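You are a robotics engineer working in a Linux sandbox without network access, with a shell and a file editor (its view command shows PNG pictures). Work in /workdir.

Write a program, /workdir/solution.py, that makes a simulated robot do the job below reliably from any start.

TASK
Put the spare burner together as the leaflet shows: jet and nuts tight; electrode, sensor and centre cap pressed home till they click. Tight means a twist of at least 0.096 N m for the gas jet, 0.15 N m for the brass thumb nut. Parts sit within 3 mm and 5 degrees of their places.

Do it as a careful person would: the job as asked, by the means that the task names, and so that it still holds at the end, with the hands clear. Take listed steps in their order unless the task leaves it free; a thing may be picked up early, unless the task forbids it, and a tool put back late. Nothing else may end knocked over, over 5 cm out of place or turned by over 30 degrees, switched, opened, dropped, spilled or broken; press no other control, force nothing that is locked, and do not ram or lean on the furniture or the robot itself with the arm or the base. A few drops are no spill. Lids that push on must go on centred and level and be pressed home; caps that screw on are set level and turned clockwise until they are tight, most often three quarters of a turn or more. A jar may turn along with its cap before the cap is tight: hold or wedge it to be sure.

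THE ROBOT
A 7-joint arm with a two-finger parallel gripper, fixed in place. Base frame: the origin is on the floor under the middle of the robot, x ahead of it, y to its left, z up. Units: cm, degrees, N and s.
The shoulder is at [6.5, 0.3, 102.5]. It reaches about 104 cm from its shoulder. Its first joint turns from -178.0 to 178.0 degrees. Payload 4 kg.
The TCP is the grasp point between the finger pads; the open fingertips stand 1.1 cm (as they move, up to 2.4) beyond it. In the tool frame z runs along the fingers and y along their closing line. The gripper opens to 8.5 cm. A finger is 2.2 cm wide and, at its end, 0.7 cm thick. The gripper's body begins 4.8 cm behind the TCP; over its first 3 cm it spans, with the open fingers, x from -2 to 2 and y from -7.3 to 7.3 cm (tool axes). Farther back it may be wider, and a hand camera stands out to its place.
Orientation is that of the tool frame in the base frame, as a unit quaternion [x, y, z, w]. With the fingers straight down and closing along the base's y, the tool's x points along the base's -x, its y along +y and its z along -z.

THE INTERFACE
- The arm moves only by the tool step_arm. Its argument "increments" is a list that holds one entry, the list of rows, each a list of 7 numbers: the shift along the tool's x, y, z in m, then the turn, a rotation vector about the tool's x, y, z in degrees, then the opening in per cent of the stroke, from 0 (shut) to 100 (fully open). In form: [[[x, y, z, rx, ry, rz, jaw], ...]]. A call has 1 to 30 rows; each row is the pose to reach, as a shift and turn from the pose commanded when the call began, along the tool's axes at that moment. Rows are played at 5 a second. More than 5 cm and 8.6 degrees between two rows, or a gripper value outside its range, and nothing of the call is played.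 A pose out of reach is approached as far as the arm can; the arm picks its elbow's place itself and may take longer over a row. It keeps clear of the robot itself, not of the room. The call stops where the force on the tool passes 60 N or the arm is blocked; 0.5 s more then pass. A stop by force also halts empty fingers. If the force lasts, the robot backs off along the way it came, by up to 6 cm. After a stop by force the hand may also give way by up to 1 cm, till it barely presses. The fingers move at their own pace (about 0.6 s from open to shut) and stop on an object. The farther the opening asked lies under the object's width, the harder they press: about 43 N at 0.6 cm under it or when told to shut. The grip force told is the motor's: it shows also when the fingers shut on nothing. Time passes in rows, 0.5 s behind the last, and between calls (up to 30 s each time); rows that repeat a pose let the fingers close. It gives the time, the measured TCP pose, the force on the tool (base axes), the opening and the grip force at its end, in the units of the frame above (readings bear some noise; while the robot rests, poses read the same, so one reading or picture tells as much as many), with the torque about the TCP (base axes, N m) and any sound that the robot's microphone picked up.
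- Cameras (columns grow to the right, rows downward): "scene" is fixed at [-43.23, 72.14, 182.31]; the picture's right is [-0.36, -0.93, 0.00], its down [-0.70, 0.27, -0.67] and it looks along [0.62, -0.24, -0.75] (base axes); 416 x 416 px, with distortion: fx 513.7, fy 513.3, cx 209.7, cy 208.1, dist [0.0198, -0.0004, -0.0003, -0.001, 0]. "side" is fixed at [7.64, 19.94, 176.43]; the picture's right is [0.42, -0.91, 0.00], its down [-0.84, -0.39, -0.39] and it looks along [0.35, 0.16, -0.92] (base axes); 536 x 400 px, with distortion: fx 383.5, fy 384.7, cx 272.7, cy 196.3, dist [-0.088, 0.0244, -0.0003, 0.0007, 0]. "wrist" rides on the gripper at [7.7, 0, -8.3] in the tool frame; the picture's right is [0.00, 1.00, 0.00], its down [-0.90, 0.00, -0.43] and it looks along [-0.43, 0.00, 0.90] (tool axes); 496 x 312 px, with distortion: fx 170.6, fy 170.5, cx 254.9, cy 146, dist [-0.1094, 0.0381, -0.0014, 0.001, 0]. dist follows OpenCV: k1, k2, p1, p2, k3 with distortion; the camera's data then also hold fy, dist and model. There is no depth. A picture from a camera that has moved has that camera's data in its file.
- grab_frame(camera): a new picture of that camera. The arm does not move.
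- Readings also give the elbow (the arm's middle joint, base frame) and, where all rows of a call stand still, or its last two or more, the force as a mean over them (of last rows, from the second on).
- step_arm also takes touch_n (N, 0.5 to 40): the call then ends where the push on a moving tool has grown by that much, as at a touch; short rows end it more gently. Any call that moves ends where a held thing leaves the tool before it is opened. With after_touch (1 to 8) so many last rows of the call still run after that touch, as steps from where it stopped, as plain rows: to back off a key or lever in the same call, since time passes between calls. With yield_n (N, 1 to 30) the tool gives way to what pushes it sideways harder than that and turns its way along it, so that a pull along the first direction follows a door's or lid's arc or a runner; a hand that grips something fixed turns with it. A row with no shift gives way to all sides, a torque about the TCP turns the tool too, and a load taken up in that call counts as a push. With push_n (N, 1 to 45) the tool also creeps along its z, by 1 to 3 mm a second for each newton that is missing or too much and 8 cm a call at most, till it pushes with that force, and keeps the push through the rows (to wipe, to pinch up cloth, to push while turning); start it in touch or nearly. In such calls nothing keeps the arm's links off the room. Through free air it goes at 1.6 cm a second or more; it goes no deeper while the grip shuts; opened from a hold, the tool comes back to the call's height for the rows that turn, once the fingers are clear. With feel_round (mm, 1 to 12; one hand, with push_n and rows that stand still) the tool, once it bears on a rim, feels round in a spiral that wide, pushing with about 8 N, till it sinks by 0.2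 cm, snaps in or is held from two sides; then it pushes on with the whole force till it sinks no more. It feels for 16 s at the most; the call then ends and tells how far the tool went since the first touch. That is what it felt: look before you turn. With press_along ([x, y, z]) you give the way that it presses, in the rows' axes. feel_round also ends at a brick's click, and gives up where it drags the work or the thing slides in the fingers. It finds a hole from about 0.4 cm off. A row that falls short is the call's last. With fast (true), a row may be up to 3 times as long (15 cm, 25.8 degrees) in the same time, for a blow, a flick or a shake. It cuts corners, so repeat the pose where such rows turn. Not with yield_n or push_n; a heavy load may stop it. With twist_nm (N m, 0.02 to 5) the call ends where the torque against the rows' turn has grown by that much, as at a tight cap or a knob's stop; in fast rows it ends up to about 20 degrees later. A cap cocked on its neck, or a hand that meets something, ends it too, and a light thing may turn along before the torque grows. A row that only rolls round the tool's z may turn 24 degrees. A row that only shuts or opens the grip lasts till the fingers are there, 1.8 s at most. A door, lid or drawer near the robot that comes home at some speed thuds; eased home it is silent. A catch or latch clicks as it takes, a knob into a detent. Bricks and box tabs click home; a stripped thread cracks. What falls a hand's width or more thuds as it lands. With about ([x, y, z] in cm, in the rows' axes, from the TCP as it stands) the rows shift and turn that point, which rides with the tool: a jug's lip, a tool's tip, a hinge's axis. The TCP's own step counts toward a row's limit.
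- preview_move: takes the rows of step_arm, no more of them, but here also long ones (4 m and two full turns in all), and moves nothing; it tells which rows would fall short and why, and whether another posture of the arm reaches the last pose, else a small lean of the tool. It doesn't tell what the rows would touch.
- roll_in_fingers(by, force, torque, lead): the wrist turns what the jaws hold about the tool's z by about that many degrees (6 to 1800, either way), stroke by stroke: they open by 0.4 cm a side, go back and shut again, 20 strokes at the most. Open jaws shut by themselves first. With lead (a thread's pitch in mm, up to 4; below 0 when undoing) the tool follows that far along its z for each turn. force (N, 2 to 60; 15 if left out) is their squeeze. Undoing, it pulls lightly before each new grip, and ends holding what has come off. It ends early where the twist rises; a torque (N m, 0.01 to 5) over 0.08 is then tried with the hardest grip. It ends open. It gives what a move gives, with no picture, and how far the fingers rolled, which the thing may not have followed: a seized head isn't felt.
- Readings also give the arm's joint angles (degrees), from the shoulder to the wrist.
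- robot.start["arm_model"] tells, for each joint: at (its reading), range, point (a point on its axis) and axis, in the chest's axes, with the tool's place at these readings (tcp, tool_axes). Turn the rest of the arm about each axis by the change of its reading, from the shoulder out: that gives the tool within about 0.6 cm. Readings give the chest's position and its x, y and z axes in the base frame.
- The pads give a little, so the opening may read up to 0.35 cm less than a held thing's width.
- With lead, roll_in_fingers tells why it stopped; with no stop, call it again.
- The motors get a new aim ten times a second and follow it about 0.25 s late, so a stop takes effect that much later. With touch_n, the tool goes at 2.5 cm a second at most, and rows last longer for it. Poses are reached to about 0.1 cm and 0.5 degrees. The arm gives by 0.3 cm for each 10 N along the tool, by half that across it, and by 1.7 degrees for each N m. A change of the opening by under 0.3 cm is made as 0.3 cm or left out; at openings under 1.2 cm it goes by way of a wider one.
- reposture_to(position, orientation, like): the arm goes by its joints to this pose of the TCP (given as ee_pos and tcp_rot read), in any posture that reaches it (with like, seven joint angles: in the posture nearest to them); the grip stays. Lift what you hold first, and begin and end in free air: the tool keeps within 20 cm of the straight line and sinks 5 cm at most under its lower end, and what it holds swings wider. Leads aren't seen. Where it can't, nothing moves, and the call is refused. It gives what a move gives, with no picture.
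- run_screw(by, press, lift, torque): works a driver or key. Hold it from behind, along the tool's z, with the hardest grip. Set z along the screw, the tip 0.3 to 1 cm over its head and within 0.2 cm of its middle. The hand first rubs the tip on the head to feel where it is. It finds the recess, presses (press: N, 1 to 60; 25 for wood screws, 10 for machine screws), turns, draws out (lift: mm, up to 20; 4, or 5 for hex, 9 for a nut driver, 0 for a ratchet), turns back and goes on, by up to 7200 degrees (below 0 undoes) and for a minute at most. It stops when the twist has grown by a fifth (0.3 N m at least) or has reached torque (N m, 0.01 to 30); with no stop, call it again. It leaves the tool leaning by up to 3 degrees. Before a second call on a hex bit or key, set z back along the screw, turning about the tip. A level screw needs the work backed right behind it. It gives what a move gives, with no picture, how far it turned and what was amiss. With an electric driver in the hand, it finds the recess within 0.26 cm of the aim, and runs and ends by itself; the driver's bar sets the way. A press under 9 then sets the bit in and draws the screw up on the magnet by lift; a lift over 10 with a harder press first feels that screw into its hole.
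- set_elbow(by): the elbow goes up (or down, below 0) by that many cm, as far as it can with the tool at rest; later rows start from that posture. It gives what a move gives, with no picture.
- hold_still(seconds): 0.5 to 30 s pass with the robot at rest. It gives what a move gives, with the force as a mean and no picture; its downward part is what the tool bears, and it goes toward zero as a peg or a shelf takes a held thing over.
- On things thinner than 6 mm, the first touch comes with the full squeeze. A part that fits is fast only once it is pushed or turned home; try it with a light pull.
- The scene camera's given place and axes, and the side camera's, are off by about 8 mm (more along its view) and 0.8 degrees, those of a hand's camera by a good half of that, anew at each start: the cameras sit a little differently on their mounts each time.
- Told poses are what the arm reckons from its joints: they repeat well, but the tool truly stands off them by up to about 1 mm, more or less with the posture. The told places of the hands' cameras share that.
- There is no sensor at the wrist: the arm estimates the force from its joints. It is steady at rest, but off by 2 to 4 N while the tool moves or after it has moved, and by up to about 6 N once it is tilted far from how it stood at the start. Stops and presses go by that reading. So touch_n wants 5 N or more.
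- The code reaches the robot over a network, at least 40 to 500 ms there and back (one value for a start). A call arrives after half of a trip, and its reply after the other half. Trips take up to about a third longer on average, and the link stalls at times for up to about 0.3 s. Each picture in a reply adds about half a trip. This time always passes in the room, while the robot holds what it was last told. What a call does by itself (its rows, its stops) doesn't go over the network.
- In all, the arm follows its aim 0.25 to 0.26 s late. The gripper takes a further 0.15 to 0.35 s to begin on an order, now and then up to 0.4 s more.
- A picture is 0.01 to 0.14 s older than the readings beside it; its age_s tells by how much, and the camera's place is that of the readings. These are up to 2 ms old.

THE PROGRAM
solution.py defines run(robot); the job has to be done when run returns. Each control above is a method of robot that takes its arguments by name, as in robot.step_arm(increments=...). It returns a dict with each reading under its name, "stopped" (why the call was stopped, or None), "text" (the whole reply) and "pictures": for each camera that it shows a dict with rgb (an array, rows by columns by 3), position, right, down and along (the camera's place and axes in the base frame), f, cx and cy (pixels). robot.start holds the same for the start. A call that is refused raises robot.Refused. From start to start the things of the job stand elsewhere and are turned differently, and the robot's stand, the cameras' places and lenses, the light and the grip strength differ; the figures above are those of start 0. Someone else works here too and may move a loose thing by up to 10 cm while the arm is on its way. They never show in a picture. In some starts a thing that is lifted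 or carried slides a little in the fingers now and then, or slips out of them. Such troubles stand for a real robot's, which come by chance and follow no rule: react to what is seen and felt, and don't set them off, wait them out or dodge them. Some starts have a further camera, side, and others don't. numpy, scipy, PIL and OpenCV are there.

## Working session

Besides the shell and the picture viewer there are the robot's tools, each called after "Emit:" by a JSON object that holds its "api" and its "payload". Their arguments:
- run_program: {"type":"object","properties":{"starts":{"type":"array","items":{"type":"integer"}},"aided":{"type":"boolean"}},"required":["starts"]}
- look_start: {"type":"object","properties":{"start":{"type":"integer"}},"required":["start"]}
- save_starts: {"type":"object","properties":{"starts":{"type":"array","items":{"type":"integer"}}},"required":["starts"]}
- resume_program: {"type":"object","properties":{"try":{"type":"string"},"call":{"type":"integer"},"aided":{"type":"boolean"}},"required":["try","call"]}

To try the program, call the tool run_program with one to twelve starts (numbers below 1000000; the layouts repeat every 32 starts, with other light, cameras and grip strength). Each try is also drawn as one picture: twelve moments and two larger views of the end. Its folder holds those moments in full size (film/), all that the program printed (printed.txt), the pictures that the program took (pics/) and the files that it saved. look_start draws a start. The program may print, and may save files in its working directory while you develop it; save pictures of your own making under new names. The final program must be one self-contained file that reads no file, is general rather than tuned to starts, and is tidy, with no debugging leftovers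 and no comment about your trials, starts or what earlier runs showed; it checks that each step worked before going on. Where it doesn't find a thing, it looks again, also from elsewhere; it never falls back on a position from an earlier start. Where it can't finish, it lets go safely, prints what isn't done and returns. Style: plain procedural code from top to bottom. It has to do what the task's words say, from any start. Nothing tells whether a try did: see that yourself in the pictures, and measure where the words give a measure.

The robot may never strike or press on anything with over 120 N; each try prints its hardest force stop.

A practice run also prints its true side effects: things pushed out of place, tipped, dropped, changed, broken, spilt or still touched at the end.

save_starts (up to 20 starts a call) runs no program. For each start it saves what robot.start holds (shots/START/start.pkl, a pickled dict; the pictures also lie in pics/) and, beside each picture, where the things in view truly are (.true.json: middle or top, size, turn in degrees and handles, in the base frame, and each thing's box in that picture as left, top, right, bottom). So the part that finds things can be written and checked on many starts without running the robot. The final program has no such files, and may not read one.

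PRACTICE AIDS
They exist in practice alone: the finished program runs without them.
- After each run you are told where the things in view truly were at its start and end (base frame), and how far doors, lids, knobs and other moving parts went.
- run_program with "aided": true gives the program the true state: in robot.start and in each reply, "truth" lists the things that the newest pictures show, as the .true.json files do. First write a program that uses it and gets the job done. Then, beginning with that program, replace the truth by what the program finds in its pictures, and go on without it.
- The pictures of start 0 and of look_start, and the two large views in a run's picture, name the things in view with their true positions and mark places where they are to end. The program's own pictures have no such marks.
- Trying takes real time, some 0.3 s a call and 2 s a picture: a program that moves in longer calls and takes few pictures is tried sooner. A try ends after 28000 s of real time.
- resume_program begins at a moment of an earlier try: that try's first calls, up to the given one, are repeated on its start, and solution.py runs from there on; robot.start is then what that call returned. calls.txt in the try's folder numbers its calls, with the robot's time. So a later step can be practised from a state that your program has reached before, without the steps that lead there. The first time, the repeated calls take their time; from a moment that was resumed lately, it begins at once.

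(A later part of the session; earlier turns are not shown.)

```bash
cd /workdir; cat src/20_cam.py src/22_edges.py; cat dev/h.py dev/wrap.py dev/drop2.py
```

```text
# ---------------------------------------------------------------- geometry and cameras

def unit(v):
    return v / np.maximum(np.linalg.norm(v, axis=-1, keepdims=True), 1e-9)


def level(angle):
    """The level unit vector with this heading."""
    a = np.radians(angle)
    return np.stack([np.cos(a), np.sin(a), np.zeros_like(a)], -1)


def heading_of(v):
    return float(np.degrees(np.arctan2(v[1], v[0])))


def wrap(angle, period=360.0):
    return (angle + period / 2) % period - period / 2


def at(place, height):
    """The point at this height over the bench, straight over or under place."""
    return np.array([place[0], place[1], BENCH + height])


def gap(a, b):
    """Distance seen from above."""
    return float(np.hypot(a[0] - b[0], a[1] - b[1]))


def turn(vector):
    return Rotation.from_rotvec(vector, degrees=True).as_matrix()


def fingertip(opening):
    """How far the fingertips stand beyond the TCP at this opening."""
    return float(np.sqrt(5.7 ** 2 - (opening / 2 - 0.55) ** 2) - 3.23)


def camera(picture, opening=None):
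    """A picture with its lens and pose. The opening is given for the hand camera alone."""
    left, _, right = np.linalg.svd(np.column_stack([picture["right"], picture["down"], picture["along"]]))
    rgb = cv2.GaussianBlur(picture["rgb"].astype(np.float32), (0, 0), 0.6)
    cam = {"told": (np.array(picture["position"], float), left @ right),
           "lens": np.array([[picture["f"], 0, picture["cx"]],
                             [0, picture.get("fy", picture["f"]), picture["cy"]], [0, 0, 1]], float),
           "dist": np.array(picture.get("dist", np.zeros(5)), float)}
    cam["origin"], cam["axes"] = cam["told"]
    free = np.ones(rgb.shape[:2], np.float32)
    if opening is not None:
        cam["tool"] = cam["axes"] @ CAMERA_AXES_ON_TOOL.T
        cam["tcp"] = cam["origin"] - cam["tool"] @ CAMERA_ON_TOOL
        remount(cam, S["mount"])
        free = clear_of_hand(cam, free.shape, opening)
    # Both maps end with a layer that tells where the room is seen. The first holds the colours'
    # logarithms, the second the edges' directions as the cosine and sine of twice their angle.
    light = np.log(rgb + 15)
    dx, dy = cv2.Sobel(light, -1, 1, 0) / 8, cv2.Sobel(light, -1, 0, 1) / 8
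    scale = free / ((dx * dx + dy * dy).sum(2) + 0.08 ** 2)
    cam["light"] = np.dstack([light, free])
    cam["grain"] = np.dstack([(dx * dx - dy * dy).sum(2) * scale, 2 * (dx * dy).sum(2) * scale, free])
    return cam


def remount(cam, mount):
    """Correct the told pose by how the camera truly sits: a shift and a turn in its own axes."""
    origin, axes = cam["told"]
    cam["origin"], cam["axes"] = origin + axes @ mount[:3], axes @ turn(mount[3:6])


def project(cam, points):
    """Pixels of points; those far outside the field of view come out as NaN."""
    q = (points - cam["origin"]) @ cam["axes"]
    depth = np.where(q[..., 2] > 0.5, q[..., 2], np.nan)
    x, y = q[..., 0] / depth, q[..., 1] / depth
    r = x * x + y * y
    k1, k2, p1, p2, k3 = cam["dist"]
    scale = np.where(r < 4.0, 1 + r * (k1 + r * (k2 + r * k3)), np.nan)
    lens = cam["lens"]
    return np.stack([lens[0, 0] * (x * scale + 2 * p1 * x * y + p2 * (r + 2 * x * x)) + lens[0, 2],
                     lens[1, 1] * (y * scale + 2 * p2 * x * y + p1 * (r + 2 * y * y)) + lens[1, 2]], -1)


def hand_boxes(opening):
    """Boxes that hold the gripper, as lower and upper corners in the tool frame."""
    tip, inner = fingertip(opening), opening / 2
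    boxes = [([-2.1, -4.0, -9.0], [2.1, 4.0, -4.7]), ([-3.9, -4.0, -12.0], [3.9, 4.0, -6.2])]
    for low, high in (([-1.15, inner - 0.05, tip - 3.9], [1.15, inner + 0.8, tip + 0.05]),
                      ([-1.5, inner + 0.2, tip - 4.6], [1.5, inner + 1.7, tip - 3.3]),
                      ([-2.0, min(inner, 0.6 + 0.35 * inner), -8.0], [2.0, inner + 2.6, tip - 5.0]),
                      ([-1.5, inner + 0.5, -8.0], [1.5, max(inner + 3.3, 6.2), tip - 4.8])):
        boxes += [(low, high), ([low[0], -high[1], low[2]], [high[0], -low[1], high[2]])]
    return np.array(boxes)


def clear_of_hand(cam, shape, opening):
    """The mask of the hand camera's pixels that the gripper doesn't cover."""
    pixels = np.stack(np.meshgrid(np.arange(0.5, shape[1], 2), np.arange(0.5, shape[0], 2)), -1)
    flat = cv2.undistortPoints(pixels.reshape(-1, 1, 2), cam["lens"], cam["dist"]).reshape(-1, 2)
    rays = np.column_stack([flat, np.ones(len(flat))]) @ cam["axes"].T @ cam["tool"] + 1e-9
    eye = (cam["origin"] - cam["tcp"]) @ cam["tool"]
    covered = np.zeros(len(rays), bool)
    for low, high in hand_boxes(opening):
        a, b = (low - eye) / rays, (high - eye) / rays
        covered |= np.maximum(np.minimum(a, b).max(1), 0) < np.maximum(a, b).min(1)
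    free = cv2.resize((~covered).reshape(pixels.shape[:2]).astype(np.float32), shape[::-1],
                      interpolation=cv2.INTER_NEAREST)
    return cv2.erode(free, np.ones((3, 3), np.uint8))


def sample(layers, pixels):
    """A map's values at a two-dimensional array of pixels; zero off the picture."""
    return cv2.remap(layers, np.nan_to_num(pixels, nan=-9.0).astype(np.float32), None, cv2.INTER_LINEAR)


def colours(cam, points):
    """The colours' logarithms at a two-dimensional array of points, and which of these are seen."""
    values = sample(cam["light"], project(cam, points))
    return values[..., :3], values[..., 3] > 0.99


def lattice(*ranges):
    """All combinations of values; each range gives the reach to both sides of zero, and the step."""
    values = [np.arange(-round(reach / step), round(reach / step) + 1) * step for reach, step in ranges]
    return np.stack(np.meshgrid(*values, indexing="ij"), -1)


# ---------------------------------------------------------------- shapes and their outlines
# A thing has a name, a foot (the middle of its underside), a frame whose z is its axis, and a
# floor: the height under which it can't be seen. Edges are rows of a point and a direction.

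def upright(name, foot, yaw=0.0, floor=-1.0):
    return {"name": name, "foot": np.array(foot, float), "frame": turn(yaw * UP), "floor": floor}


def circle(radius, height, middle=0.0):
    angles = np.linspace(0, 360, int(np.clip(14 * radius, 6, 48)), endpoint=False)
    return np.hstack([radius * level(angles) + [middle, 0, height], level(angles + 90)])


def line(start, end, spacing=0.4):
    start, end = np.array(start, float), np.array(end, float)
    count = int(np.linalg.norm(end - start) / spacing) + 1
    points = start + (np.arange(count)[:, None] + 0.5) / count * (end - start)
    return np.hstack([points, np.tile(unit(end - start), (count, 1))])


def make_shape(sections, edges=()):
    """The rims, the flanks' points and a map of the solid for a body of revolution."""
    edges, flanks, solid = list(edges), [np.zeros((0, 6))], np.zeros((150, 240), np.uint8)
    for section in sections:
        cv2.fillPoly(solid, [np.round(20 * np.array(section) + [0, 4]).astype(np.int32)], 1)
        edges += [circle(radius, height) for radius, height in section if radius > 0.2]
        flanks += [line((a[0], 0, a[1]), (b[0], 0, b[1])) for a, b in zip(section, section[1:])
                   if b[1] - a[1] > 0.5 and b[0] > 0.2]
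    edges, flanks = np.vstack(edges), np.vstack(flanks)
    top = max([0] + [height for section in sections for _, height in section])
    skin = np.vstack([edges] + [circle(radius, height) for radius, _, height in flanks[::2, :3]])[:, :3]
    return {"edges": edges, "flanks": flanks, "solid": cv2.erode(solid, np.ones((3, 3))),
            "skin": np.vstack([skin, top * UP]), "radius": skin[:, 0].max(), "height": top}


SHAPES = {name: make_shape(sections) for name, sections in SECTIONS.items()}
SHAPES["flats"] = make_shape([], [line(1.21 * level(a - 30.0) + 0.95 * UP, 1.21 * level(a + 30.0) + 0.95 * UP, 0.25)
                                  for a in range(0, 360, 60)])
SHAPES["lugs"] = make_shape([], [circle(0.37, 0.42, end * POST_OUT) for end in (1, -1)] * 2
                            + [line((end * 6, side * 1.1, 0.42), (end * POST_OUT, side * 1.1, 0.42), 0.3)
                               for end in (1, -1) for side in (1, -1)])
SHAPES["hollow"] = {**SHAPES[CAP], "edges": circle(1.0, 0), "flanks": np.zeros((0, 6))}
DETAILS = {JET: ("flats", 60), RING: ("lugs", 180)}      # what shows a part's turn, and its period


def middle_of(thing):
    return thing["foot"] + thing["frame"][:, 2] * SHAPES[thing["name"]]["height"] / 2


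def tilt_of(thing):
    return float(np.degrees(np.arccos(np.clip(thing["frame"][2, 2], -1, 1))))


def foot_down(thing):
    return tilt_of(thing) < 45


def skin_of(thing):
    """Points all over a thing."""
    names = [thing["name"]] + ["lugs"] * (thing["name"] == RING)
    return thing["foot"] + np.vstack([SHAPES[name]["skin"] for name in names]) @ thing["frame"].T


def blank_out(cam, thing):
    """Take a thing out of a picture."""
    pixels = project(cam, skin_of(thing))
    pixels = pixels[np.isfinite(pixels).all(1)].astype(np.int32)
    for layers in (cam["light"], cam["grain"]) * (len(pixels) > 2):
        cv2.fillConvexPoly(layers, cv2.convexHull(pixels), 0)


def outline(things, eye):
    """The points and directions of the edges that the things show to an eye."""
    found = []
    for thing in things:
        shape, view = SHAPES[thing["name"]], (eye - thing["foot"]) @ thing["frame"]
        flanks = shape["flanks"][shape["flanks"][:, 0] < 0.75 * np.hypot(*view[:2])]
        edges = [shape["edges"]]
        for side in (1, -1):
            out = level(heading_of(view) + side * np.degrees(np.arccos(flanks[:, 0] / np.hypot(*view[:2]))))
            edges.append(np.hstack([flanks[:, 0:1] * out + flanks[:, 2:3] * UP,
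                                    flanks[:, 3:4] * out + flanks[:, 5:6] * UP]))
        points, directions = np.hsplit(np.vstack(edges), 2)
        way = points[:, None] + unit(view - points)[:, None] * np.geomspace(0.15, 7, 14)[:, None]
        hidden = sample(shape["solid"], 20 * np.dstack([np.hypot(way[..., 0], way[..., 1]), way[..., 2]]) + [0, 4])
        points, directions = thing["foot"] + points @ thing["frame"].T, directions @ thing["frame"].T
        found.append(np.hstack([points, directions])[~hidden.any(1) & (points[:, 2] > BENCH + thing["floor"] - 0.1)])
    return np.hsplit(np.vstack(found), 2)


# ---------------------------------------------------------------- matching outlines to pictures
# A motion is a shift and a turn (a rotation vector about the first thing's foot), six numbers.

SHIFT_X, SHIFT_Y, SHIFT_Z, TURN_X, TURN_Y, TURN_Z = np.eye(6)
SLIDE = np.array([SHIFT_X, SHIFT_Y])
SLIDE_AND_TURN = np.array([SHIFT_X, SHIFT_Y, TURN_Z])


def displaced(points, motion, pivot):
    return pivot + motion[:3] + (points - pivot) @ turn(motion[3:]).T


def moved(things, motion):
    return [{**thing, "foot": displaced(thing["foot"], motion, things[0]["foot"]),
             "frame": turn(motion[3:]) @ thing["frame"]} for thing in things]


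def with_details(thing):
    return [thing] + [{**thing, "name": DETAILS[name][0]} for name in DETAILS if name == thing["name"]]


def edge_normals(cam, points, directions):
    pixels = project(cam, points)
    along = np.nan_to_num(unit(project(cam, points + 0.02 * directions) - pixels))
    return pixels, np.column_stack([-along[:, 1], along[:, 0]])


def support(views, things, motions=(SHIFT_X,), amounts=np.zeros((1, 1))):
    """How well the pictures' edges follow the things' outline (1 at best), for rows of small motions."""
    total, count = np.zeros(len(amounts)), 12.0
    for cam in views:
        points, directions = outline(things, cam["origin"])
        if len(points) == 0:
            continue
        pixels, normals = edge_normals(cam, points, directions)
        slopes = [(project(cam, displaced(points, 0.1 * m, things[0]["foot"])) - pixels).ravel() * 10 for m in motions]
        grain = sample(cam["grain"], pixels + (amounts @ slopes).reshape(len(amounts), -1, 2))
        total += grain[..., 0] @ (normals[:, 0] ** 2 - normals[:, 1] ** 2) + grain[..., 1] @ (2 * normals.prod(1))
        count += grain[..., 2].sum(1)
    return total / count


def align(views, things, motions, *ranges):
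    """Move the things to the best supported place on a lattice of motions."""
    amounts = lattice(*ranges).reshape(-1, len(ranges))
    return moved(things, amounts[support(views, things, motions, amounts).argmax()] @ motions)


def find_edges(cam, things, span):
    """Search up to span pixels across the outline for the picture's edges.

    Returns the outline's points, the edges' pixels, their normals and how much each is to be trusted.
    """
    points, directions = outline(things, cam["origin"])
    pixels, normals = edge_normals(cam, points, directions)
    steps = np.arange(-span - 1, span + 1.01, 0.25)
    across = np.nan_to_num(pixels[:, None] + normals[:, None] * steps[:, None], nan=-9.0)
    layers = np.stack([map_coordinates(cam["light"][..., c], [across[..., 1], across[..., 0]], order=1)
                       for c in range(4)], -1)
    colour = np.exp(layers[..., :3])
    strength, steps = np.linalg.norm(colour[:, 4:] - colour[:, :-4], axis=2), steps[2:-2]
    peak = np.zeros(strength.shape, bool)
    peak[:, 2:-2] = (strength[:, 2:-2] >= strength[:, 1:-3]) & (strength[:, 2:-2] > strength[:, 3:-1])
    merit = np.sqrt(strength) * peak * np.exp(-0.5 * (steps / (0.8 * span)) ** 2)
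    k, i = np.clip(merit.argmax(1), 2, len(steps) - 3), np.arange(len(pixels))
    before, top, after = strength[i, k - 2], strength[i, k], strength[i, k + 2]
    offset = steps[k] + 0.25 * np.clip((before - after) / np.minimum(before - 2 * top + after, -1e-6), -1, 1)
    trust = np.clip((top - 3) / 8, 0, 1) * peak[i, k] * (layers[..., 3].min(1) > 0.99)
    return points, np.nan_to_num(pixels + normals * offset[:, None]), normals, trust


def edge_misses(cam, edges, motion, pivot):
    """How far across their edges the moved points lie, in pixels, weighted by trust."""
    points, pixels, normals, trust = edges
    return np.nan_to_num(((project(cam, displaced(points, motion, pivot)) - pixels) * normals).sum(1)) * trust


def refine(views, things, motions):
    """Move things that are nearly in place onto the edges, to a fraction of a pixel."""
    for span in (2.0, 1.25):
        found = [(cam, find_edges(cam, things, span)) for cam in views]
        fit = least_squares(lambda x: np.concatenate([0.3 * x] + [edge_misses(cam, edges, x @ motions, things[0]["foot"])
                                                                  for cam, edges in found]),
                            np.zeros(len(motions)), loss="soft_l1", f_scale=0.3, max_nfev=15)
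        things = moved(things, fit.x @ motions)
    return things
import sys,time; sys.path.insert(0,'/workdir/dev'); from lib import *; exec(core()); exec(open('/workdir/dev/data.py').read()); exec(open('/workdir/dev/draw.py').read())
np.set_printoptions(suppress=True,linewidth=200,precision=2)

import pickle as _pk, builtins as _b, time as _t, sys as _sys, traceback as _tb
_LOG=open('log.txt','w'); _PICS=[]; np.set_printoptions(suppress=True,precision=2,linewidth=200)
def print(*a): _b.print(*a,file=_LOG,flush=True)
def _who(): return '<'.join([f.name for f in _tb.extract_stack() if f.name not in('call','_w','play','move','look','nudge','_who','run','carry_out','<module>','run_path','_run_module_code','_run_code','_run_module_as_main')][::-1][:3])
def _short(v):
    if isinstance(v,dict) and 'foot' in v: return f"{v['name']}@{v['foot']} ax{v['frame'][:,2]} yaw{heading_of(v['frame'][:,0]):.1f}"+(f" s{v['score']:.2f}" if 'score' in v else '')
    if isinstance(v,dict): return 'cam'
    if isinstance(v,(list,tuple)): return '['+', '.join(_short(a) for a in v)+']'
    if isinstance(v,float): return f'{v:.2f}'
    return str(v)
def _trace(name,args=True,extra=None):
    f=globals()[name]
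    def _w(*a,**k):
        if name=='carry_out': print('==',a[0])
        r=f(*a,**k)
        if name=='support':
            if _sys._getframe(1).f_code.co_name in ('pick_up','seen_on_place','pan_has_moved'): print('>> support',a[1][0]['name'],len(a[0]),f'{r.max():.2f}')
        elif name=='choose_grip' and _sys._getframe(1).f_code.co_name=='set_down': pass
        elif name=='blank_out' and S['held'] is None: pass
        else: print('>>',name,_short(a) if args else '','->',_short(r),extra() if extra else '')
        return r
    globals()[name]=_w
def _true(name,near):
    L=[t for t in getattr(S['robot'],'now',[]) if t['name']==name]
    if not L: return ''
    t=min(L,key=lambda t:gap(t['centre'],near)); return f"TRUE {t['centre']} yaw {t['yaw']} tilt {t['tilt']}"
for _n in ('carry_out','choose_placing','feel_into_place','screw_tight','press_home','grip_on_place','lower_onto','set_down','carry_over','close_on','make_fast'): _trace(_n,False)
_trace('support',True); _trace('sink',True); _trace('choose_grip',False); _trace('choose_grip_by_ends',False); _trace('stand_tall',False)
_trace('seen_on_place',True,lambda:_true(STEPS[len(S['done'])][0],S['pose']))
_trace('pick_up',True,lambda:_true(STEPS[len(S['done'])][0],S['pose']))
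_trace('resting',False,lambda:_true(STEPS[len(S['done'])][0],S['pose'])); _trace('blank_out',False,lambda:(_short(held_part())+f' mid {middle_of(held_part())} '+_true(S['held']['name'],S['pose'])) if S['held'] else None); _trace('note_slide',False,lambda:_short(held_part())+f' mid {middle_of(held_part())} '+_true(S['held']['name'],S['pose']))
_trace('pan_has_moved',False,lambda:str(S['pan'])); _trace('find_pan',False,lambda:f"{S['mount']} {S['pan']} "+_true('burner pan',S['pan']))
_trace('survey',False,lambda:'\n     '+'\n     '.join(_short(t)+' '+_true(t['name'],t['foot']) for t in S['loose']))
class _Spy:
    def __init__(s,r): s.r=r; s.start=r.start; s.Refused=r.Refused; s.n=0; s.T={}; s.see(r.start); s.last=r.start
    def see(s,rep):
        if rep.get('truth'):
            for n in {t['name'] for t in rep['truth']}:
                new=[t for t in rep['truth'] if t['name']==n]; old=s.T.get(n,[])
                s.T[n]=new+([max(old,key=lambda t:gap(t['centre'],new[0]['centre']))] if n==NUT and len(new)==1 and old else [])
            s.now=sum(s.T.values(),[])
    def __getattr__(s,name):
        f=getattr(s.r,name)
        def call(**k):
            try: rep=f(**k)
            except s.Refused as e: print('  REFUSED',name,e); raise
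            s.n+=1; s.see(rep)
            if 'ee_pos' in rep:
                s.last=l=rep; R=Rotation.from_quat(l['tcp_rot']).as_matrix()
                ex=[t for t in l['text'].split('\n') if t.split(':')[0] not in ('time_s','ee_pos','tcp_rot','ft_force','wrist_torque','opening','gripper_force','joint angles','elbow','chest position','chest axes',"joints allow a turn about the tool's z of",'mean force','stops so far')]
                print(f"  #{s.n} {_who().split('<')[0] if name=='step_arm' else name} t={l['time_s']} p={l['ee_pos']} h={heading_of(R[:,1])+90:.1f} F={l['ft_force']} o={l['opening']} g={l['gripper_force']} q3,7={l['joint angles'][2]:.0f},{l['joint angles'][6]:.0f} {ex or ''}".replace("the force on the tool changed by as much as was asked; the commanded pose now lies on the row's line, as far along as the tool got",'TOUCH'))
            for n,p in (rep.get('pictures') or {}).items():
                _PICS.append(dict(n=s.n,cam=n,tag=_who(),pic=p,reading={a:b for a,b in s.last.items() if a not in('pictures','text','truth')},truth=rep.get('truth'),state=_pk.loads(_pk.dumps({a:b for a,b in S.items() if a not in('robot','reading')}))))
                print(f"  #{s.n} pic[{len(_PICS)-1}] {_who()}")
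            return rep
        return call
_run=run
def run(robot):
    t=_t.time(); spy=_Spy(robot)
    try: _run(spy)
    finally:
        _pk.dump(dict(pics=_PICS,start_truth=robot.start.get('truth'),mount=S.get('mount'),pan=S.get('pan'),grey=S.get('grey')),open('log.pkl','wb')); print('real',_t.time()-t,'cpu',_t.process_time())

ATTEMPTS=7
_dropped=[]; _carry=carry_over; _carry_out=carry_out; _P={}; _run0=run
def run(robot):
    r=np.random.default_rng(int(robot.start['pictures']['scene']['rgb'].astype(np.int64).sum()))
    _P.update(rng=r,plan=[RING,CAP,GUARD]); print('>> PLAN',_P['plan'])
    _run0(robot)
def carry_over(pose):
    name,r=S['held']['name'],_P['rng']
    if name not in _dropped and name!=RING:
        _dropped.append(name)
        p=S['pan'][:2]+unit(S['pose'][:2]-S['pan'][:2])*(r.uniform(5,16) if name==RING else r.uniform(7.5,13))
        _carry(np.array([*at(p,11),S['pose'][3],S['pose'][4]]))
        set_fingers(PARTS[name]['width']+0.5); set_fingers(0)
        print('>> FORCED DROP',name,'wall',S['pose'],gap(p,S['pan']))
        return holding()
    return _carry(pose)
def carry_out(step):
    if step[0] not in _P['plan'] or step[0] in _dropped: return
    if step[0]==CAP and all(s[0]!=RING for s in S['done']): return
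    global STEPS
    STEPS=S['done']+[step]+[s for s in STEPS if s not in S['done'] and s!=step]
    try: _carry_out(step)
    except GiveUp as e:
        print('Stopped',e)
        if holding(): set_down()
```

```bash
cd /workdir; cat src/25_arm.py src/30_pan.py
```

```text
# ---------------------------------------------------------------- moving the arm
# A pose is [x, y, z, heading, pitch]. The pitch turns the tool about its closing line: above 0
# the fingers point toward the camera's side. The heading isn't wrapped, as the wrist has its ends.

def tool_axes(heading, pitch=0.0):
    x = level(heading)
    return np.column_stack([x, np.cross(-UP, x), -UP]) @ turn([0, pitch, 0])


def measured():
    """The TCP and the tool's axes as last read."""
    return np.array(S["reading"]["ee_pos"], float), Rotation.from_quat(S["reading"]["tcp_rot"]).as_matrix()


def outward(place):
    """The heading from the shoulder to a place."""
    return heading_of(np.array(place[:2]) - SHOULDER[:2])


def take_reading(reply):
    S["reading"] = reply
    S["snaps"] += any(line.startswith("heard") and ("snap" in line or "click" in line)
                      for line in reply["text"].splitlines())
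    return reply


def resync():
    """Take the measured pose for the commanded one."""
    tcp, axes = measured()
    guess = outward(tcp) + S["reading"]["joint angles"][6]
    heading = guess + wrap(heading_of(axes[:, 1]) + 90 - guess)
    pitch = np.degrees(np.arctan2(axes[:, 2] @ level(heading), -axes[2, 2]))
    S["aim"], S["pose"] = (tcp, axes), np.array([*tcp, heading, pitch])


def play(poses, openings, **options):
    """Run one call through these poses; True if it got to the last one."""
    origin, axes = S["aim"]
    rows = []
    for pose, opening in zip(poses, openings):
        spin = Rotation.from_matrix(axes.T @ tool_axes(*pose[3:])).as_rotvec(degrees=True)
        rows.append([*((pose[:3] - origin) @ axes / 100), *spin, np.clip(100 * opening / STROKE, 0, 100)])
    reply = take_reading(S["robot"].step_arm(increments=[np.array(rows).tolist()], **options))
    S["opening"] = openings[-1]
    tcp, now = measured()
    goal, goal_axes = poses[-1][:3], tool_axes(*poses[-1][3:])
    miss = Rotation.from_matrix(goal_axes.T @ now).as_rotvec(degrees=True)
    arrived = not reply["stopped"] and np.linalg.norm(tcp - goal) < 0.6 and np.linalg.norm(miss) < 3
    if arrived and "push_n" not in options:
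        # The joints settle a little off each time, so the reading only nudges the reckoning.
        S["aim"], S["pose"] = (goal + 0.25 * (tcp - goal), goal_axes @ turn(0.25 * miss)), poses[-1].copy()
    else:
        resync()
    return arrived


def move(*waypoints, opening=None, pace=4.0, **options):
    """Go through waypoints at pace cm a row; what a waypoint leaves out stays as it is."""
    opening = S["opening"] if opening is None else opening
    poses, last = [], S["pose"]
    for waypoint in waypoints:
        goal = np.concatenate([waypoint, last[len(waypoint):]])
        count = int(max(np.linalg.norm(goal[:3] - last[:3]) / pace, np.linalg.norm(goal[3:] - last[3:]) / 7.5)) + 1
        poses += list(np.linspace(last, goal, count + 1)[1:])
        last = goal
    for first in range(0, len(poses), 22):
        batch = poses[first:first + 22]
        if not play(batch, [opening] * len(batch), **options):
            return False
    return True


def descend(goal, pace=0.5):
    """Go down to a pose, but stop at a touch; True if nothing was in the way."""
    for _ in range(3):
        before = S["pose"][2]
        if move(goal, pace=pace, touch_n=7):
            return True
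        if before - S["pose"][2] < 0.25:
            break
    return False


def nudge(shift):
    """Shift the commanded pose, wherever the tool is being held."""
    origin, axes = S["aim"]
    row = np.array([*(shift @ axes / 100), 0, 0, 0, 100 * S["opening"] / STROKE])
    take_reading(S["robot"].step_arm(increments=[[row.tolist()]]))
    S["aim"], S["pose"] = (origin + shift, axes), S["pose"] + [*shift, 0, 0]


def carried(spot):
    """Where a point that rides with the tool is."""
    tcp, axes = measured()
    return tcp + axes @ spot


def sink(spot, goal, force):
    """Lower a point of the tool along the plumb line through goal, in small corrected steps.

    It ends at goal, at a snap, or where it pushes with that force; then the push is taken off.
    """
    snaps, drift = S["snaps"], np.zeros(3)
    for _ in range(45):
        before = carried(spot)
        if before[2] <= goal[2] or S["snaps"] > snaps:
            break
        aside = np.clip(drift + 0.7 * (goal - before) * [1, 1, 0], -0.25, 0.25) - drift
        drift += aside
        nudge(aside - 0.14 * UP)
        excess = S["reading"]["ft_force"][2] - S["idle force"] - force
        if excess > 4 or (excess > 0 and before[2] - carried(spot)[2] < 0.06):
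            break
    reached, strain = carried(spot), measured()[0][2] - S["pose"][2]
    if strain > 0.2:
        nudge((strain - 0.1) * UP)
    return reached


def set_fingers(opening):
    play([S["pose"]] * 2, [opening] * 2)
    return S["reading"]["opening"]


def stand_tall(place, heading):
    """Go by the joints to a high pose with the elbow straight up."""
    like = [outward(place), 20, 0, 90, 0, 70, heading - outward(place)]
    try:
        take_reading(S["robot"].reposture_to(
            position=[float(v) for v in place], like=[float(v) for v in like],
            orientation=Rotation.from_matrix(tool_axes(heading)).as_quat().tolist()))
        resync()
    except S["robot"].Refused:
        move([*S["pose"][:2], max(S["pose"][2], place[2])], [*place, heading, 0.0])


def raise_elbow():
    """Turns swing the elbow aside, and the arm's small errors change with it; so set it upright again."""
    if abs(S["reading"]["joint angles"][2]) > 15:
        try:
            take_reading(S["robot"].set_elbow(by=30))
            resync()
        except S["robot"].Refused:
            pass


def travel(goal, opening=None, height=11.0):
    """Go up to a height, across, and down to a pose. On the way across the tool doesn't lean far."""
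    here, top = S["pose"], max(BENCH + height, goal[2])
    legs = [[*here[:2], max(top, here[2])]] * bool(here[2] < top - 0.3)
    if abs(here[4]) > 25 and (gap(here, goal) > 2 or abs(here[3] - goal[3]) > 5):
        legs.append([*here[:2], max(top, here[2]), here[3], np.clip(here[4], -10, 25)])
    if abs(goal[4]) > 25 and (gap(here, goal) > 2 or abs(here[3] - goal[3]) > 5):
        legs.append([*goal[:2], top, goal[3], np.clip(goal[4], -10, 25)])
    if legs and not move(*legs, pace=3.0) and S["reading"]["stopped"]:
        return False
    joints = S["reading"]["joint angles"]
    if abs(goal[4]) <= 40 and (joints[5] < 0 or abs(joints[2]) > 95):
        # The wrist has flipped over or the elbow has dropped; that is undone high up, away from the wall.
        front = at(SHOULDER + 45 * level(outward(S["pose"])), 32)
        move(at(S["pose"], 25), front)
        stand_tall(front, outward(front) + 45)
    way = np.linspace(S["pose"], [*goal[:2], top, *goal[3:]], 9)[1:]
    detour = [] if all(map(reachable, way[:-1])) else map(within_reach, way[:-1])
    if not move(*detour, way[-1], opening=opening, pace=2.5) and S["reading"]["stopped"]:
        return False
    raise_elbow()
    return move(goal, pace=2.0)


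def look():
    return camera(S["robot"].grab_frame(camera="wrist")["pictures"]["wrist"], S["reading"]["opening"])


def reachable(pose):
    """Whether the arm, elbow up, gets to this pose with some room left in its joints and toward the wall."""
    axes = tool_axes(*pose[3:])
    hand = pose[:3] + HAND_POINTS @ axes.T
    if S["dome"] is not None and (np.linalg.norm(hand - S["dome"], axis=1) + HAND_ROOM).max() > DOME_RADIUS:
        return False
    wrist, span = hand[0], np.linalg.norm(hand[0] - SHOULDER)
    if not 25.5 < span < UPPER_ARM + FOREARM - 1.5 or abs(pose[3] - outward(wrist)) > 145:
        return False
    dip = np.arccos((span ** 2 + FOREARM ** 2 - UPPER_ARM ** 2) / (2 * span * FOREARM))
    slope = np.arcsin((wrist[2] - SHOULDER[2]) / span) - dip
    return (np.cos(slope) * level(outward(wrist)) + np.sin(slope) * UP) @ axes[:, 2] > np.cos(np.radians(110))


def within_reach(pose):
    """The nearest pose, in toward the shoulder or out from it, that the arm gets to."""
    shifted = (pose + [*(step * level(outward(pose))), 0, 0] for step in sorted(range(-20, 21), key=abs))
    return next(filter(reachable, shifted), pose)


def look_from(place, heading):
    """A picture with the open hand upright at or near a place."""
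    heading = outward(place) + np.clip(heading - outward(place), -140, 140)
    travel(within_reach(np.array([*place, heading, 0.0])), STROKE, place[2] - BENCH)
    return look()


# ---------------------------------------------------------------- finding the pan

def spot_pan(cam, centre, reach):
    """Look for a dark disc on a light ground that bears an orange and a white socket.

    Returns a score and the pose: the middle's x and y and the heading of the orange socket.
    """
    cell = 0.5
    grid = at(centre, 1.2) + lattice((reach + 14, cell), (reach + 14, cell)) @ np.eye(2, 3)
    light, seen = colours(cam, grid)
    light, seen = light.mean(2), seen.astype(np.float32)
    x, y = lattice((14, cell), (14, cell)).T
    radius, sector = np.hypot(x, y), np.floor(np.arctan2(y, x) * 4 / np.pi) % 8

    def mean_over(mask):
        kernel = (mask / mask.sum()).astype(np.float32)
        share = cv2.filter2D(seen, -1, kernel, borderType=cv2.BORDER_CONSTANT)
        total = cv2.filter2D(light * seen, -1, kernel, borderType=cv2.BORDER_CONSTANT)
        return total / np.maximum(share, 1e-3), share > 0.5

    steps = []
    for k in range(8):
        outside, ok_out = mean_over((sector == k) & (radius > 11.3) & (radius < 13))
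        inside, ok_in = mean_over((sector == k) & (radius > 7.5) & (radius < 9.7))
        steps.append(np.where(ok_out & ok_in, np.clip(outside - inside, -1, 1.2), 0))
    steps = np.sort(steps, 0)
    disc = (steps[1:5].mean(0) + steps.mean(0)) / 2
    peaks = np.argwhere((disc == cv2.dilate(disc, np.ones((9, 9), np.uint8))) & (disc > 0.1))
    best = (0.0, None)
    for row, column in sorted(peaks, key=lambda p: -disc[p[0], p[1]])[:6]:
        middle = at(grid[row, column], SOCKET_TOP - 0.3)
        angles = np.arange(0.0, 360.0, 2.0)
        band = middle + level(angles)[:, None] * np.linspace(SOCKET_OUT - 1, SOCKET_OUT + 1, 5)[:, None]
        colour, visible = colours(cam, band)
        colour = (colour - np.median(colour, (0, 1))) * visible[..., None]
        orange = (colour[..., 0] - colour[..., 2]).mean(1)
        white = np.roll(colour.min(2).mean(1), len(angles) // 2)
        pair = np.minimum(orange, 2 * white) + 0.3 * (orange + white)
        pair = sum(np.roll(pair, k) for k in range(-2, 3)) / 5
        score = float(disc[row, column] * min(pair.max(), 1.0))
        if score > best[0]:
            best = (score, np.array([middle[0], middle[1], angles[pair.argmax()]]))
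    return best


def on_pan(out, left, height, pan=None):
    """A point given from the pan's middle: out toward the orange socket, and to the left of that."""
    pan = S["pan"] if pan is None else pan
    return at(pan, height) + out * level(pan[2]) + left * level(pan[2] + 90)


def pan_pieces(pan):
    return ([upright("pan", at(pan, 0), pan[2])]
            + [upright("socket", on_pan(out, 0, 0, pan)) for out in (SOCKET_OUT, -SOCKET_OUT)]
            + [upright("post", on_pan(0, left, 0, pan)) for left in (POST_OUT, -POST_OUT)])


def pan_pose(pieces, near):
    """The pose of these pieces, with its heading wrapped to lie near that of another."""
    return np.array([*pieces[0]["foot"][:2], near[2] + wrap(heading_of(pieces[0]["frame"][:, 0]) - near[2])])


def trace_pan(cam, pan):
    """The pan's pieces where one picture shows them, though the camera's pose be somewhat off."""
    motions = np.array([SHIFT_X, SHIFT_Y, SHIFT_Z, TURN_Z])
    pieces = align([cam], pan_pieces(pan), motions, (1.5, 0.15), (1.5, 0.15), (1.2, 0.3), (4, 2))
    pieces = align([cam], pieces, motions, (0.3, 0.1), (0.3, 0.1), (0.4, 0.1), (3, 0.75))
    return refine([cam], pieces, np.array([*motions, TURN_X, TURN_Y]))


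def calibrate(views, pan):
    """Fit the pan's pose and how the hand camera sits on its mount to several pictures of the pan."""
    def misses(x):
        rows = [x[:3] / 2, x[3:6] / 3, x[9:] * 12]
        for cam, edges, slack in zip(views, found, x[9:].reshape(-1, 3)):
            remount(cam, x[:6])
            rows.append(edge_misses(cam, edges, np.array([*(slack + [x[6], x[7], 0]), 0, 0, x[8]]), at(pan, 0)))
        return np.concatenate(rows)

    traces = [trace_pan(cam, pan) for cam in views]
    mount = S["mount"]
    for _ in range(3):
        found = []
        for cam, pieces in zip(views, traces):
            points, *rest = find_edges(cam, pieces, 1.5)
            points = at(pan, 0) + (points - pieces[0]["foot"]) @ pieces[0]["frame"] @ turn(pan[2] * UP).T
            found.append((points, *rest))
        x = least_squares(misses, np.append(mount, np.zeros(3 + 3 * len(views))),
                          loss="soft_l1", f_scale=0.4, max_nfev=30).x
        mount, pan = x[:6], pan + x[6:9]
        for cam in views:
            remount(cam, mount)
        traces = [pan_pieces(pan)] * len(views)
    if np.abs(x[9:]).max() > 0.15 or support(views, traces[0])[0] < 0.4:
        return False
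    S["mount"], S["pan"] = mount, pan
    return True


def find_pan():
    """Find the pan from afar, then measure it from several sides with the hand camera."""
    start = S["robot"].start
    sightings = [spot_pan(camera(picture, start["opening"] if name == "wrist" else None), (40, 15), 70)
                 for name, picture in start["pictures"].items()]
    leads = [pan for score, pan in sorted(sightings, key=lambda s: -s[0]) if score > 0.25]
    leads += [np.array([*(SHOULDER[:2] + 55 * level(angle)[:2]), angle]) for angle in (45, 10, 80, -25, -60)]
    for lead in leads:
        lookout = at(lead, 33) - 8 * level(outward(lead))
        stand_tall(lookout, outward(lead) + 80)
        score, pan = spot_pan(look(), lookout, 35)
        if score < 0.3:
            continue
        pan[2] = outward(pan) + wrap(pan[2] - outward(pan))
        S["dome"], views = on_pan(*DOME, pan), []
        for out, left, height, heading in ((0, 0, 17, 90), (0, 8, 18, 90), (0, -6, 18, 90), (0, 0, 9, 90), (0, 0, 9, 0),
                                           (0, 0, 9, -90), (-10, -16, 18, -90), (-10, -2, 18, -90)):
            views.append(look_from(on_pan(out, left, height, pan), pan[2] + heading))
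            if len(views) == 1:
                closer = spot_pan(views[0], pan, 6)[1]
                pan = pan_pose(trace_pan(views[0], pan if closer is None else closer), pan)
        if calibrate(views, pan):
            floor = [colours(cam, at(S["pan"], PAN_FLOOR) + circle(5, 0)[None, :, :3]) for cam in views]
            S["dome"] = on_pan(*DOME)
            S["grey"] = np.median(np.vstack([light[seen] for light, seen in floor]), 0)
            return
        move(at(S["pose"], 30))
        S["dome"] = None
    raise GiveUp("the burner pan wasn't found")


def seated(step, height, pan=None):
    """A step's part on its place, with its foot at this height."""
    name, out, left = step
    pan = S["pan"] if pan is None else pan
    return upright(name, on_pan(out, left, height, pan), pan[2] + 90, SOCKET_TOP if name in PROBES else height)


def fitted_parts(pan=None):
    return [seated(step, PARTS[step[0]]["seat"], pan) for step in S["done"]]


def burner_in_view(pan):
    """The pan and what is on it by now, but for what the ring hides."""
    things = pan_pieces(pan) + fitted_parts(pan)
    for ring in [thing for thing in things if thing["name"] == RING]:
        things = [thing for thing in things if thing["name"] not in ("post", JET, SLEEVE)] + with_details(ring)[1:]
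    return things


def pan_has_moved(cam, weight):
    """Check the pan against a new picture. A clear shift is taken over in full, a slight one by this weight."""
    for pan in (S["pan"], None):
        if pan is None:
            pan = spot_pan(cam, S["pan"], 12)[1]
            if pan is None:
                break
            pan = pan_pose(trace_pan(cam, pan), S["pan"])
        things = align([cam], burner_in_view(pan), SLIDE_AND_TURN, (0.8, 0.1), (0.8, 0.1), (4, 0.5))
        things = refine([cam], things, SLIDE_AND_TURN)
        if support([cam], things)[0] > 0.35:
            change = pan_pose(things, S["pan"]) - S["pan"]
            shifted = np.hypot(*change[:2]) > 0.22 or abs(change[2]) > 1.0
            S["pan"] = S["pan"] + (1 if shifted else weight) * change
            return shifted
    return False
```

```bash
cd /workdir; ls runs | tail -30; ls dev; cat dev/data.py | head -60; for s in 2 3 10 12 14 4 5 9; do echo "=== $s"; awk '/== .*spark guard/,0' runs/029_start$s/log.txt | grep -E "survey|spark guard@|FORCED|Stopped" | cut -c1-220 | head -16; done
```

```text
027_start86
027_start87
027_start88
027_start89
027_start90
027_start91
028_start0
028_start1
028_start10
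028_start11
028_start2
028_start3
028_start4
028_start5
028_start6
028_start7
028_start8
028_start9
029_start1
029_start10
029_start11
029_start12
029_start13
029_start14
029_start2
029_start3
029_start4
029_start5
029_start6
029_start9
R.pkl
ba.py
base.py
build.py
cal1.py
cal3.npy
cal_016_start0.npy
cal_016_start1.npy
cal_016_start10.npy
cal_016_start11.npy
cal_016_start12.npy
cal_016_start2.npy
cal_016_start4.npy
cal_016_start5.npy
cal_016_start6.npy
cal_016_start7.npy
cal_016_start8.npy
cal_016_start9.npy
cal_017_start2.npy
cal_017_start3.npy
cal_018_start1.npy
cal_018_start10.npy
cal_018_start13.npy
cal_018_start14.npy
cal_018_start15.npy
cal_018_start16.npy
cal_018_start17.npy
cal_018_start18.npy
cal_018_start19.npy
cal_018_start28.npy
cal_018_start31.npy
cal_018_start9.npy
cases.py
data.py
draw.py
drop.py
drop2.py
ed.py
fails.py
feas.py
geo.py
h.py
layouts.pkl
layouts32.pkl
lib.py
m_feel.py
m_feel2.py
m_scene0.png
m_scene1.png
m_side0.png
m_side1.png
main_aided.py
main_data.py
main_data2.py
mk.py
mont.py
old
p.sh
prof.py
rh.py
s.py
seen.py
sheet.py
slides.py
t.py
t2.py
t3.py
t4.py
t5.py
t_cal.py
t_pan.py
tr.py
v.png
vol.npz
wrap.py
zoom.py
import pickle,glob,os
def load(run):
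    d=pickle.load(open(glob.glob(f'/workdir/runs/{run}/log.pkl')[0],'rb'))
    f=f'/workdir/dev/cal_{run}.npy'
    if os.path.exists(f): x=np.load(f); d['mount'],d['pan']=x[:6],x[6:9]
    S['mount'],S['pan']=d['mount'],d['pan']; return d
def cam_of(p): return camera(p['pic'],p['reading']['opening'])
def truth(p,name,near=None):
    L=[t for t in p['truth'] if t['name']==name]
    if not L: return None
    near=p['reading']['ee_pos'] if near is None else near
    t=dict(min(L,key=lambda t:gap(t['centre'],near))); t['foot']=np.array([*t['centre'][:2],t['foot_top_z'][0]]); return t
=== 2
>> pick_up [spark guard@[57.78 23.24 74.  ] ax[0. 0. 1.] yaw0.0 s0.55] -> True TRUE [57.9, 23.3, 77.1] yaw 82.0 tilt 0
>> FORCED DROP spark guard wall [49.36 30.29 89.04 60.    0.  ] 12.694200388109543
  #626 pic[144] look_from<survey
  #629 pic[145] look_from<survey
  #632 pic[146] look_from<survey
  #635 pic[147] look_from<survey
  #640 pic[148] look_from<survey
  #644 pic[149] look_from<survey
  #648 pic[150] look_from<survey
  #652 pic[151] look_from<survey
  #656 pic[152] look_from<survey
  #660 pic[153] look_from<survey
  #663 pic[154] look_from<survey
  #666 pic[155] look_from<survey
>> survey  -> None 
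     spark guard@[45.32 43.83 75.77] ax[-0.62  0.    0.79] yaw180.0 s0.41 TRUE [48.9, 19.7, 75.4] yaw 103.0 tilt 90
=== 3
>> pick_up [spark guard@[69.66 -2.58 74.  ] ax[0. 0. 1.] yaw0.0 s0.55] -> True TRUE [69.7, -2.6, 77.1] yaw -22.0 tilt 0
>> FORCED DROP spark guard wall [60.58  3.52 89.17 15.   10.  ] 10.853392271873235
  #543 pic[128] look_from<survey
  #547 pic[129] look_from<survey
  #550 pic[130] look_from<survey
  #553 pic[131] look_from<survey
  #558 pic[132] look_from<survey
  #562 pic[133] look_from<survey
  #565 pic[134] look_from<survey
  #568 pic[135] look_from<survey
  #571 pic[136] look_from<survey
  #574 pic[137] look_from<survey
  #578 pic[138] look_from<survey
  #582 pic[139] look_from<survey
>> survey  -> None 
     spark guard@[59.55  9.83 75.77] ax[-0.59 -0.16  0.79] yaw-165.0 s0.43 TRUE [62.9, 2.1, 75.5] yaw 56.0 tilt 90
=== 10
>> pick_up [spark guard@[61.81 55.73 74.  ] ax[0. 0. 1.] yaw0.0 s0.46] -> True TRUE [61.8, 55.8, 77.1] yaw 137.0 tilt 0
>> FORCED DROP spark guard wall [50.93 54.47 90.12 60.   20.  ] 11.192373137040013
  #241 pic[44] look_from<survey
  #245 pic[45] look_from<survey
  #249 pic[46] look_from<survey
  #253 pic[47] look_from<survey
  #258 pic[48] look_from<survey
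  #261 pic[49] look_from<survey
  #264 pic[50] look_from<survey
  #267 pic[51] look_from<survey
  #270 pic[52] look_from<survey
  #273 pic[53] look_from<survey
  #277 pic[54] look_from<survey
  #281 pic[55] look_from<survey
>> survey  -> None 
     spark guard@[59.82 56.69 75.42] ax[-0.97 -0.26  0.  ] yaw-165.0 s0.50 TRUE [56.9, 55.9, 75.5] yaw 102.0 tilt 90
=== 12
>> pick_up [spark guard@[52.46 17.45 74.  ] ax[0. 0. 1.] yaw0.0 s0.66] -> True TRUE [52.6, 17.6, 77.1] yaw 39.0 tilt 0
>> FORCED DROP spark guard wall [47.76 33.19 89.84 60.    0.  ] 10.578201861115016
  #278 pic[44] look_from<survey
  #282 pic[45] look_from<survey
  #286 pic[46] look_from<survey
  #290 pic[47] look_from<survey
  #295 pic[48] look_from<survey
  #298 pic[49] look_from<survey
  #301 pic[50] look_from<survey
  #304 pic[51] look_from<survey
  #307 pic[52] look_from<survey
  #310 pic[53] look_from<survey
  #313 pic[54] look_from<survey
  #316 pic[55] look_from<survey
>> survey  -> None 
     spark guard@[50.36 48.72 75.77] ax[-0.62  0.    0.79] yaw180.0 s0.49 TRUE [48.9, 30.2, 75.5] yaw 14.0 tilt 90
=== 14
>> pick_up [spark guard@[39.87 15.14 74.  ] ax[0. 0. 1.] yaw0.0 s0.72] -> True TRUE [39.9, 15.1, 77.1] yaw -91.0 tilt 0
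>> FORCED DROP spark guard wall [42.2  26.21 89.85 90.    0.  ] 12.35892776719738
  #260 pic[44] look_from<survey
  #264 pic[45] look_from<survey
  #268 pic[46] look_from<survey
  #272 pic[47] look_from<survey
  #277 pic[48] look_from<survey
  #281 pic[49] look_from<survey
  #284 pic[50] look_from<survey
  #287 pic[51] look_from<survey
  #290 pic[52] look_from<survey
  #293 pic[53] look_from<survey
  #297 pic[54] look_from<survey
  #301 pic[55] look_from<survey
>> survey  -> None 
     spark guard@[50.47 43.69 75.77] ax[-0.62  0.    0.79] yaw180.0 s0.49 TRUE [55.9, 17.4, 75.5] yaw 144.0 tilt 90
=== 4
>> pick_up [spark guard@[50.09 26.51 74.  ] ax[0. 0. 1.] yaw0.0 s0.52] -> True TRUE [50.1, 26.6, 77.1] yaw -36.0 tilt 0
>> FORCED DROP spark guard wall [45.27 34.48 89.76 75.    0.  ] 10.388966907249275
  #395 pic[71] look_from<survey
  #399 pic[72] look_from<survey
  #403 pic[73] look_from<survey
  #407 pic[74] look_from<survey
  #412 pic[75] look_from<survey
  #416 pic[76] look_from<survey
  #419 pic[77] look_from<survey
  #422 pic[78] look_from<survey
  #425 pic[79] look_from<survey
  #428 pic[80] look_from<survey
  #431 pic[81] look_from<survey
  #434 pic[82] look_from<survey
>> survey  -> None 
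     spark guard@[45.61 49.04 75.77] ax[-0.62  0.    0.79] yaw180.0 s0.44 TRUE [47.1, 32.0, 75.4] yaw 34.0 tilt 90
=== 5
>> pick_up [spark guard@[ 37.37 -11.8   74.  ] ax[0. 0. 1.] yaw0.0 s0.67] -> True TRUE [37.4, -11.8, 77.1] yaw -56.0 tilt 0
>> FORCED DROP spark guard wall [43.04 -6.1  89.79 15.    0.  ] 12.297246221308008
  #240 pic[44] look_from<survey
  #244 pic[45] look_from<survey
  #248 pic[46] look_from<survey
  #252 pic[47] look_from<survey
  #257 pic[48] look_from<survey
  #260 pic[49] look_from<survey
  #263 pic[50] look_from<survey
  #266 pic[51] look_from<survey
  #269 pic[52] look_from<survey
  #272 pic[53] look_from<survey
  #276 pic[54] look_from<survey
  #280 pic[55] look_from<survey
>> survey  -> None 
     spark guard@[59.63  2.62 75.77] ax[-0.44  0.44  0.79] yaw135.0 s0.41 TRUE [36.6, -5.6, 75.5] yaw 21.0 tilt 90
=== 9
>> pick_up [spark guard@[46.78 19.87 74.  ] ax[0. 0. 1.] yaw0.0 s0.74] -> True TRUE [47.0, 19.9, 77.1] yaw 129.0 tilt 0
>> FORCED DROP spark guard wall [48.25 32.15 89.03 60.    0.  ] 11.315593528978342
  #532 pic[126] look_from<survey
  #536 pic[127] look_from<survey
  #540 pic[128] look_from<survey
  #544 pic[129] look_from<survey
  #549 pic[130] look_from<survey
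  #553 pic[131] look_from<survey
  #556 pic[132] look_from<survey
  #559 pic[133] look_from<survey
  #562 pic[134] look_from<survey
  #565 pic[135] look_from<survey
  #569 pic[136] look_from<survey
  #572 pic[137] look_from<survey
>> survey  -> None 
     spark guard@[62.51 11.85 75.36] ax[0.25 0.92 0.29] yaw75.0 s0.49 TRUE [47.6, 27.8, 75.5] yaw 169.0 tilt 90
```

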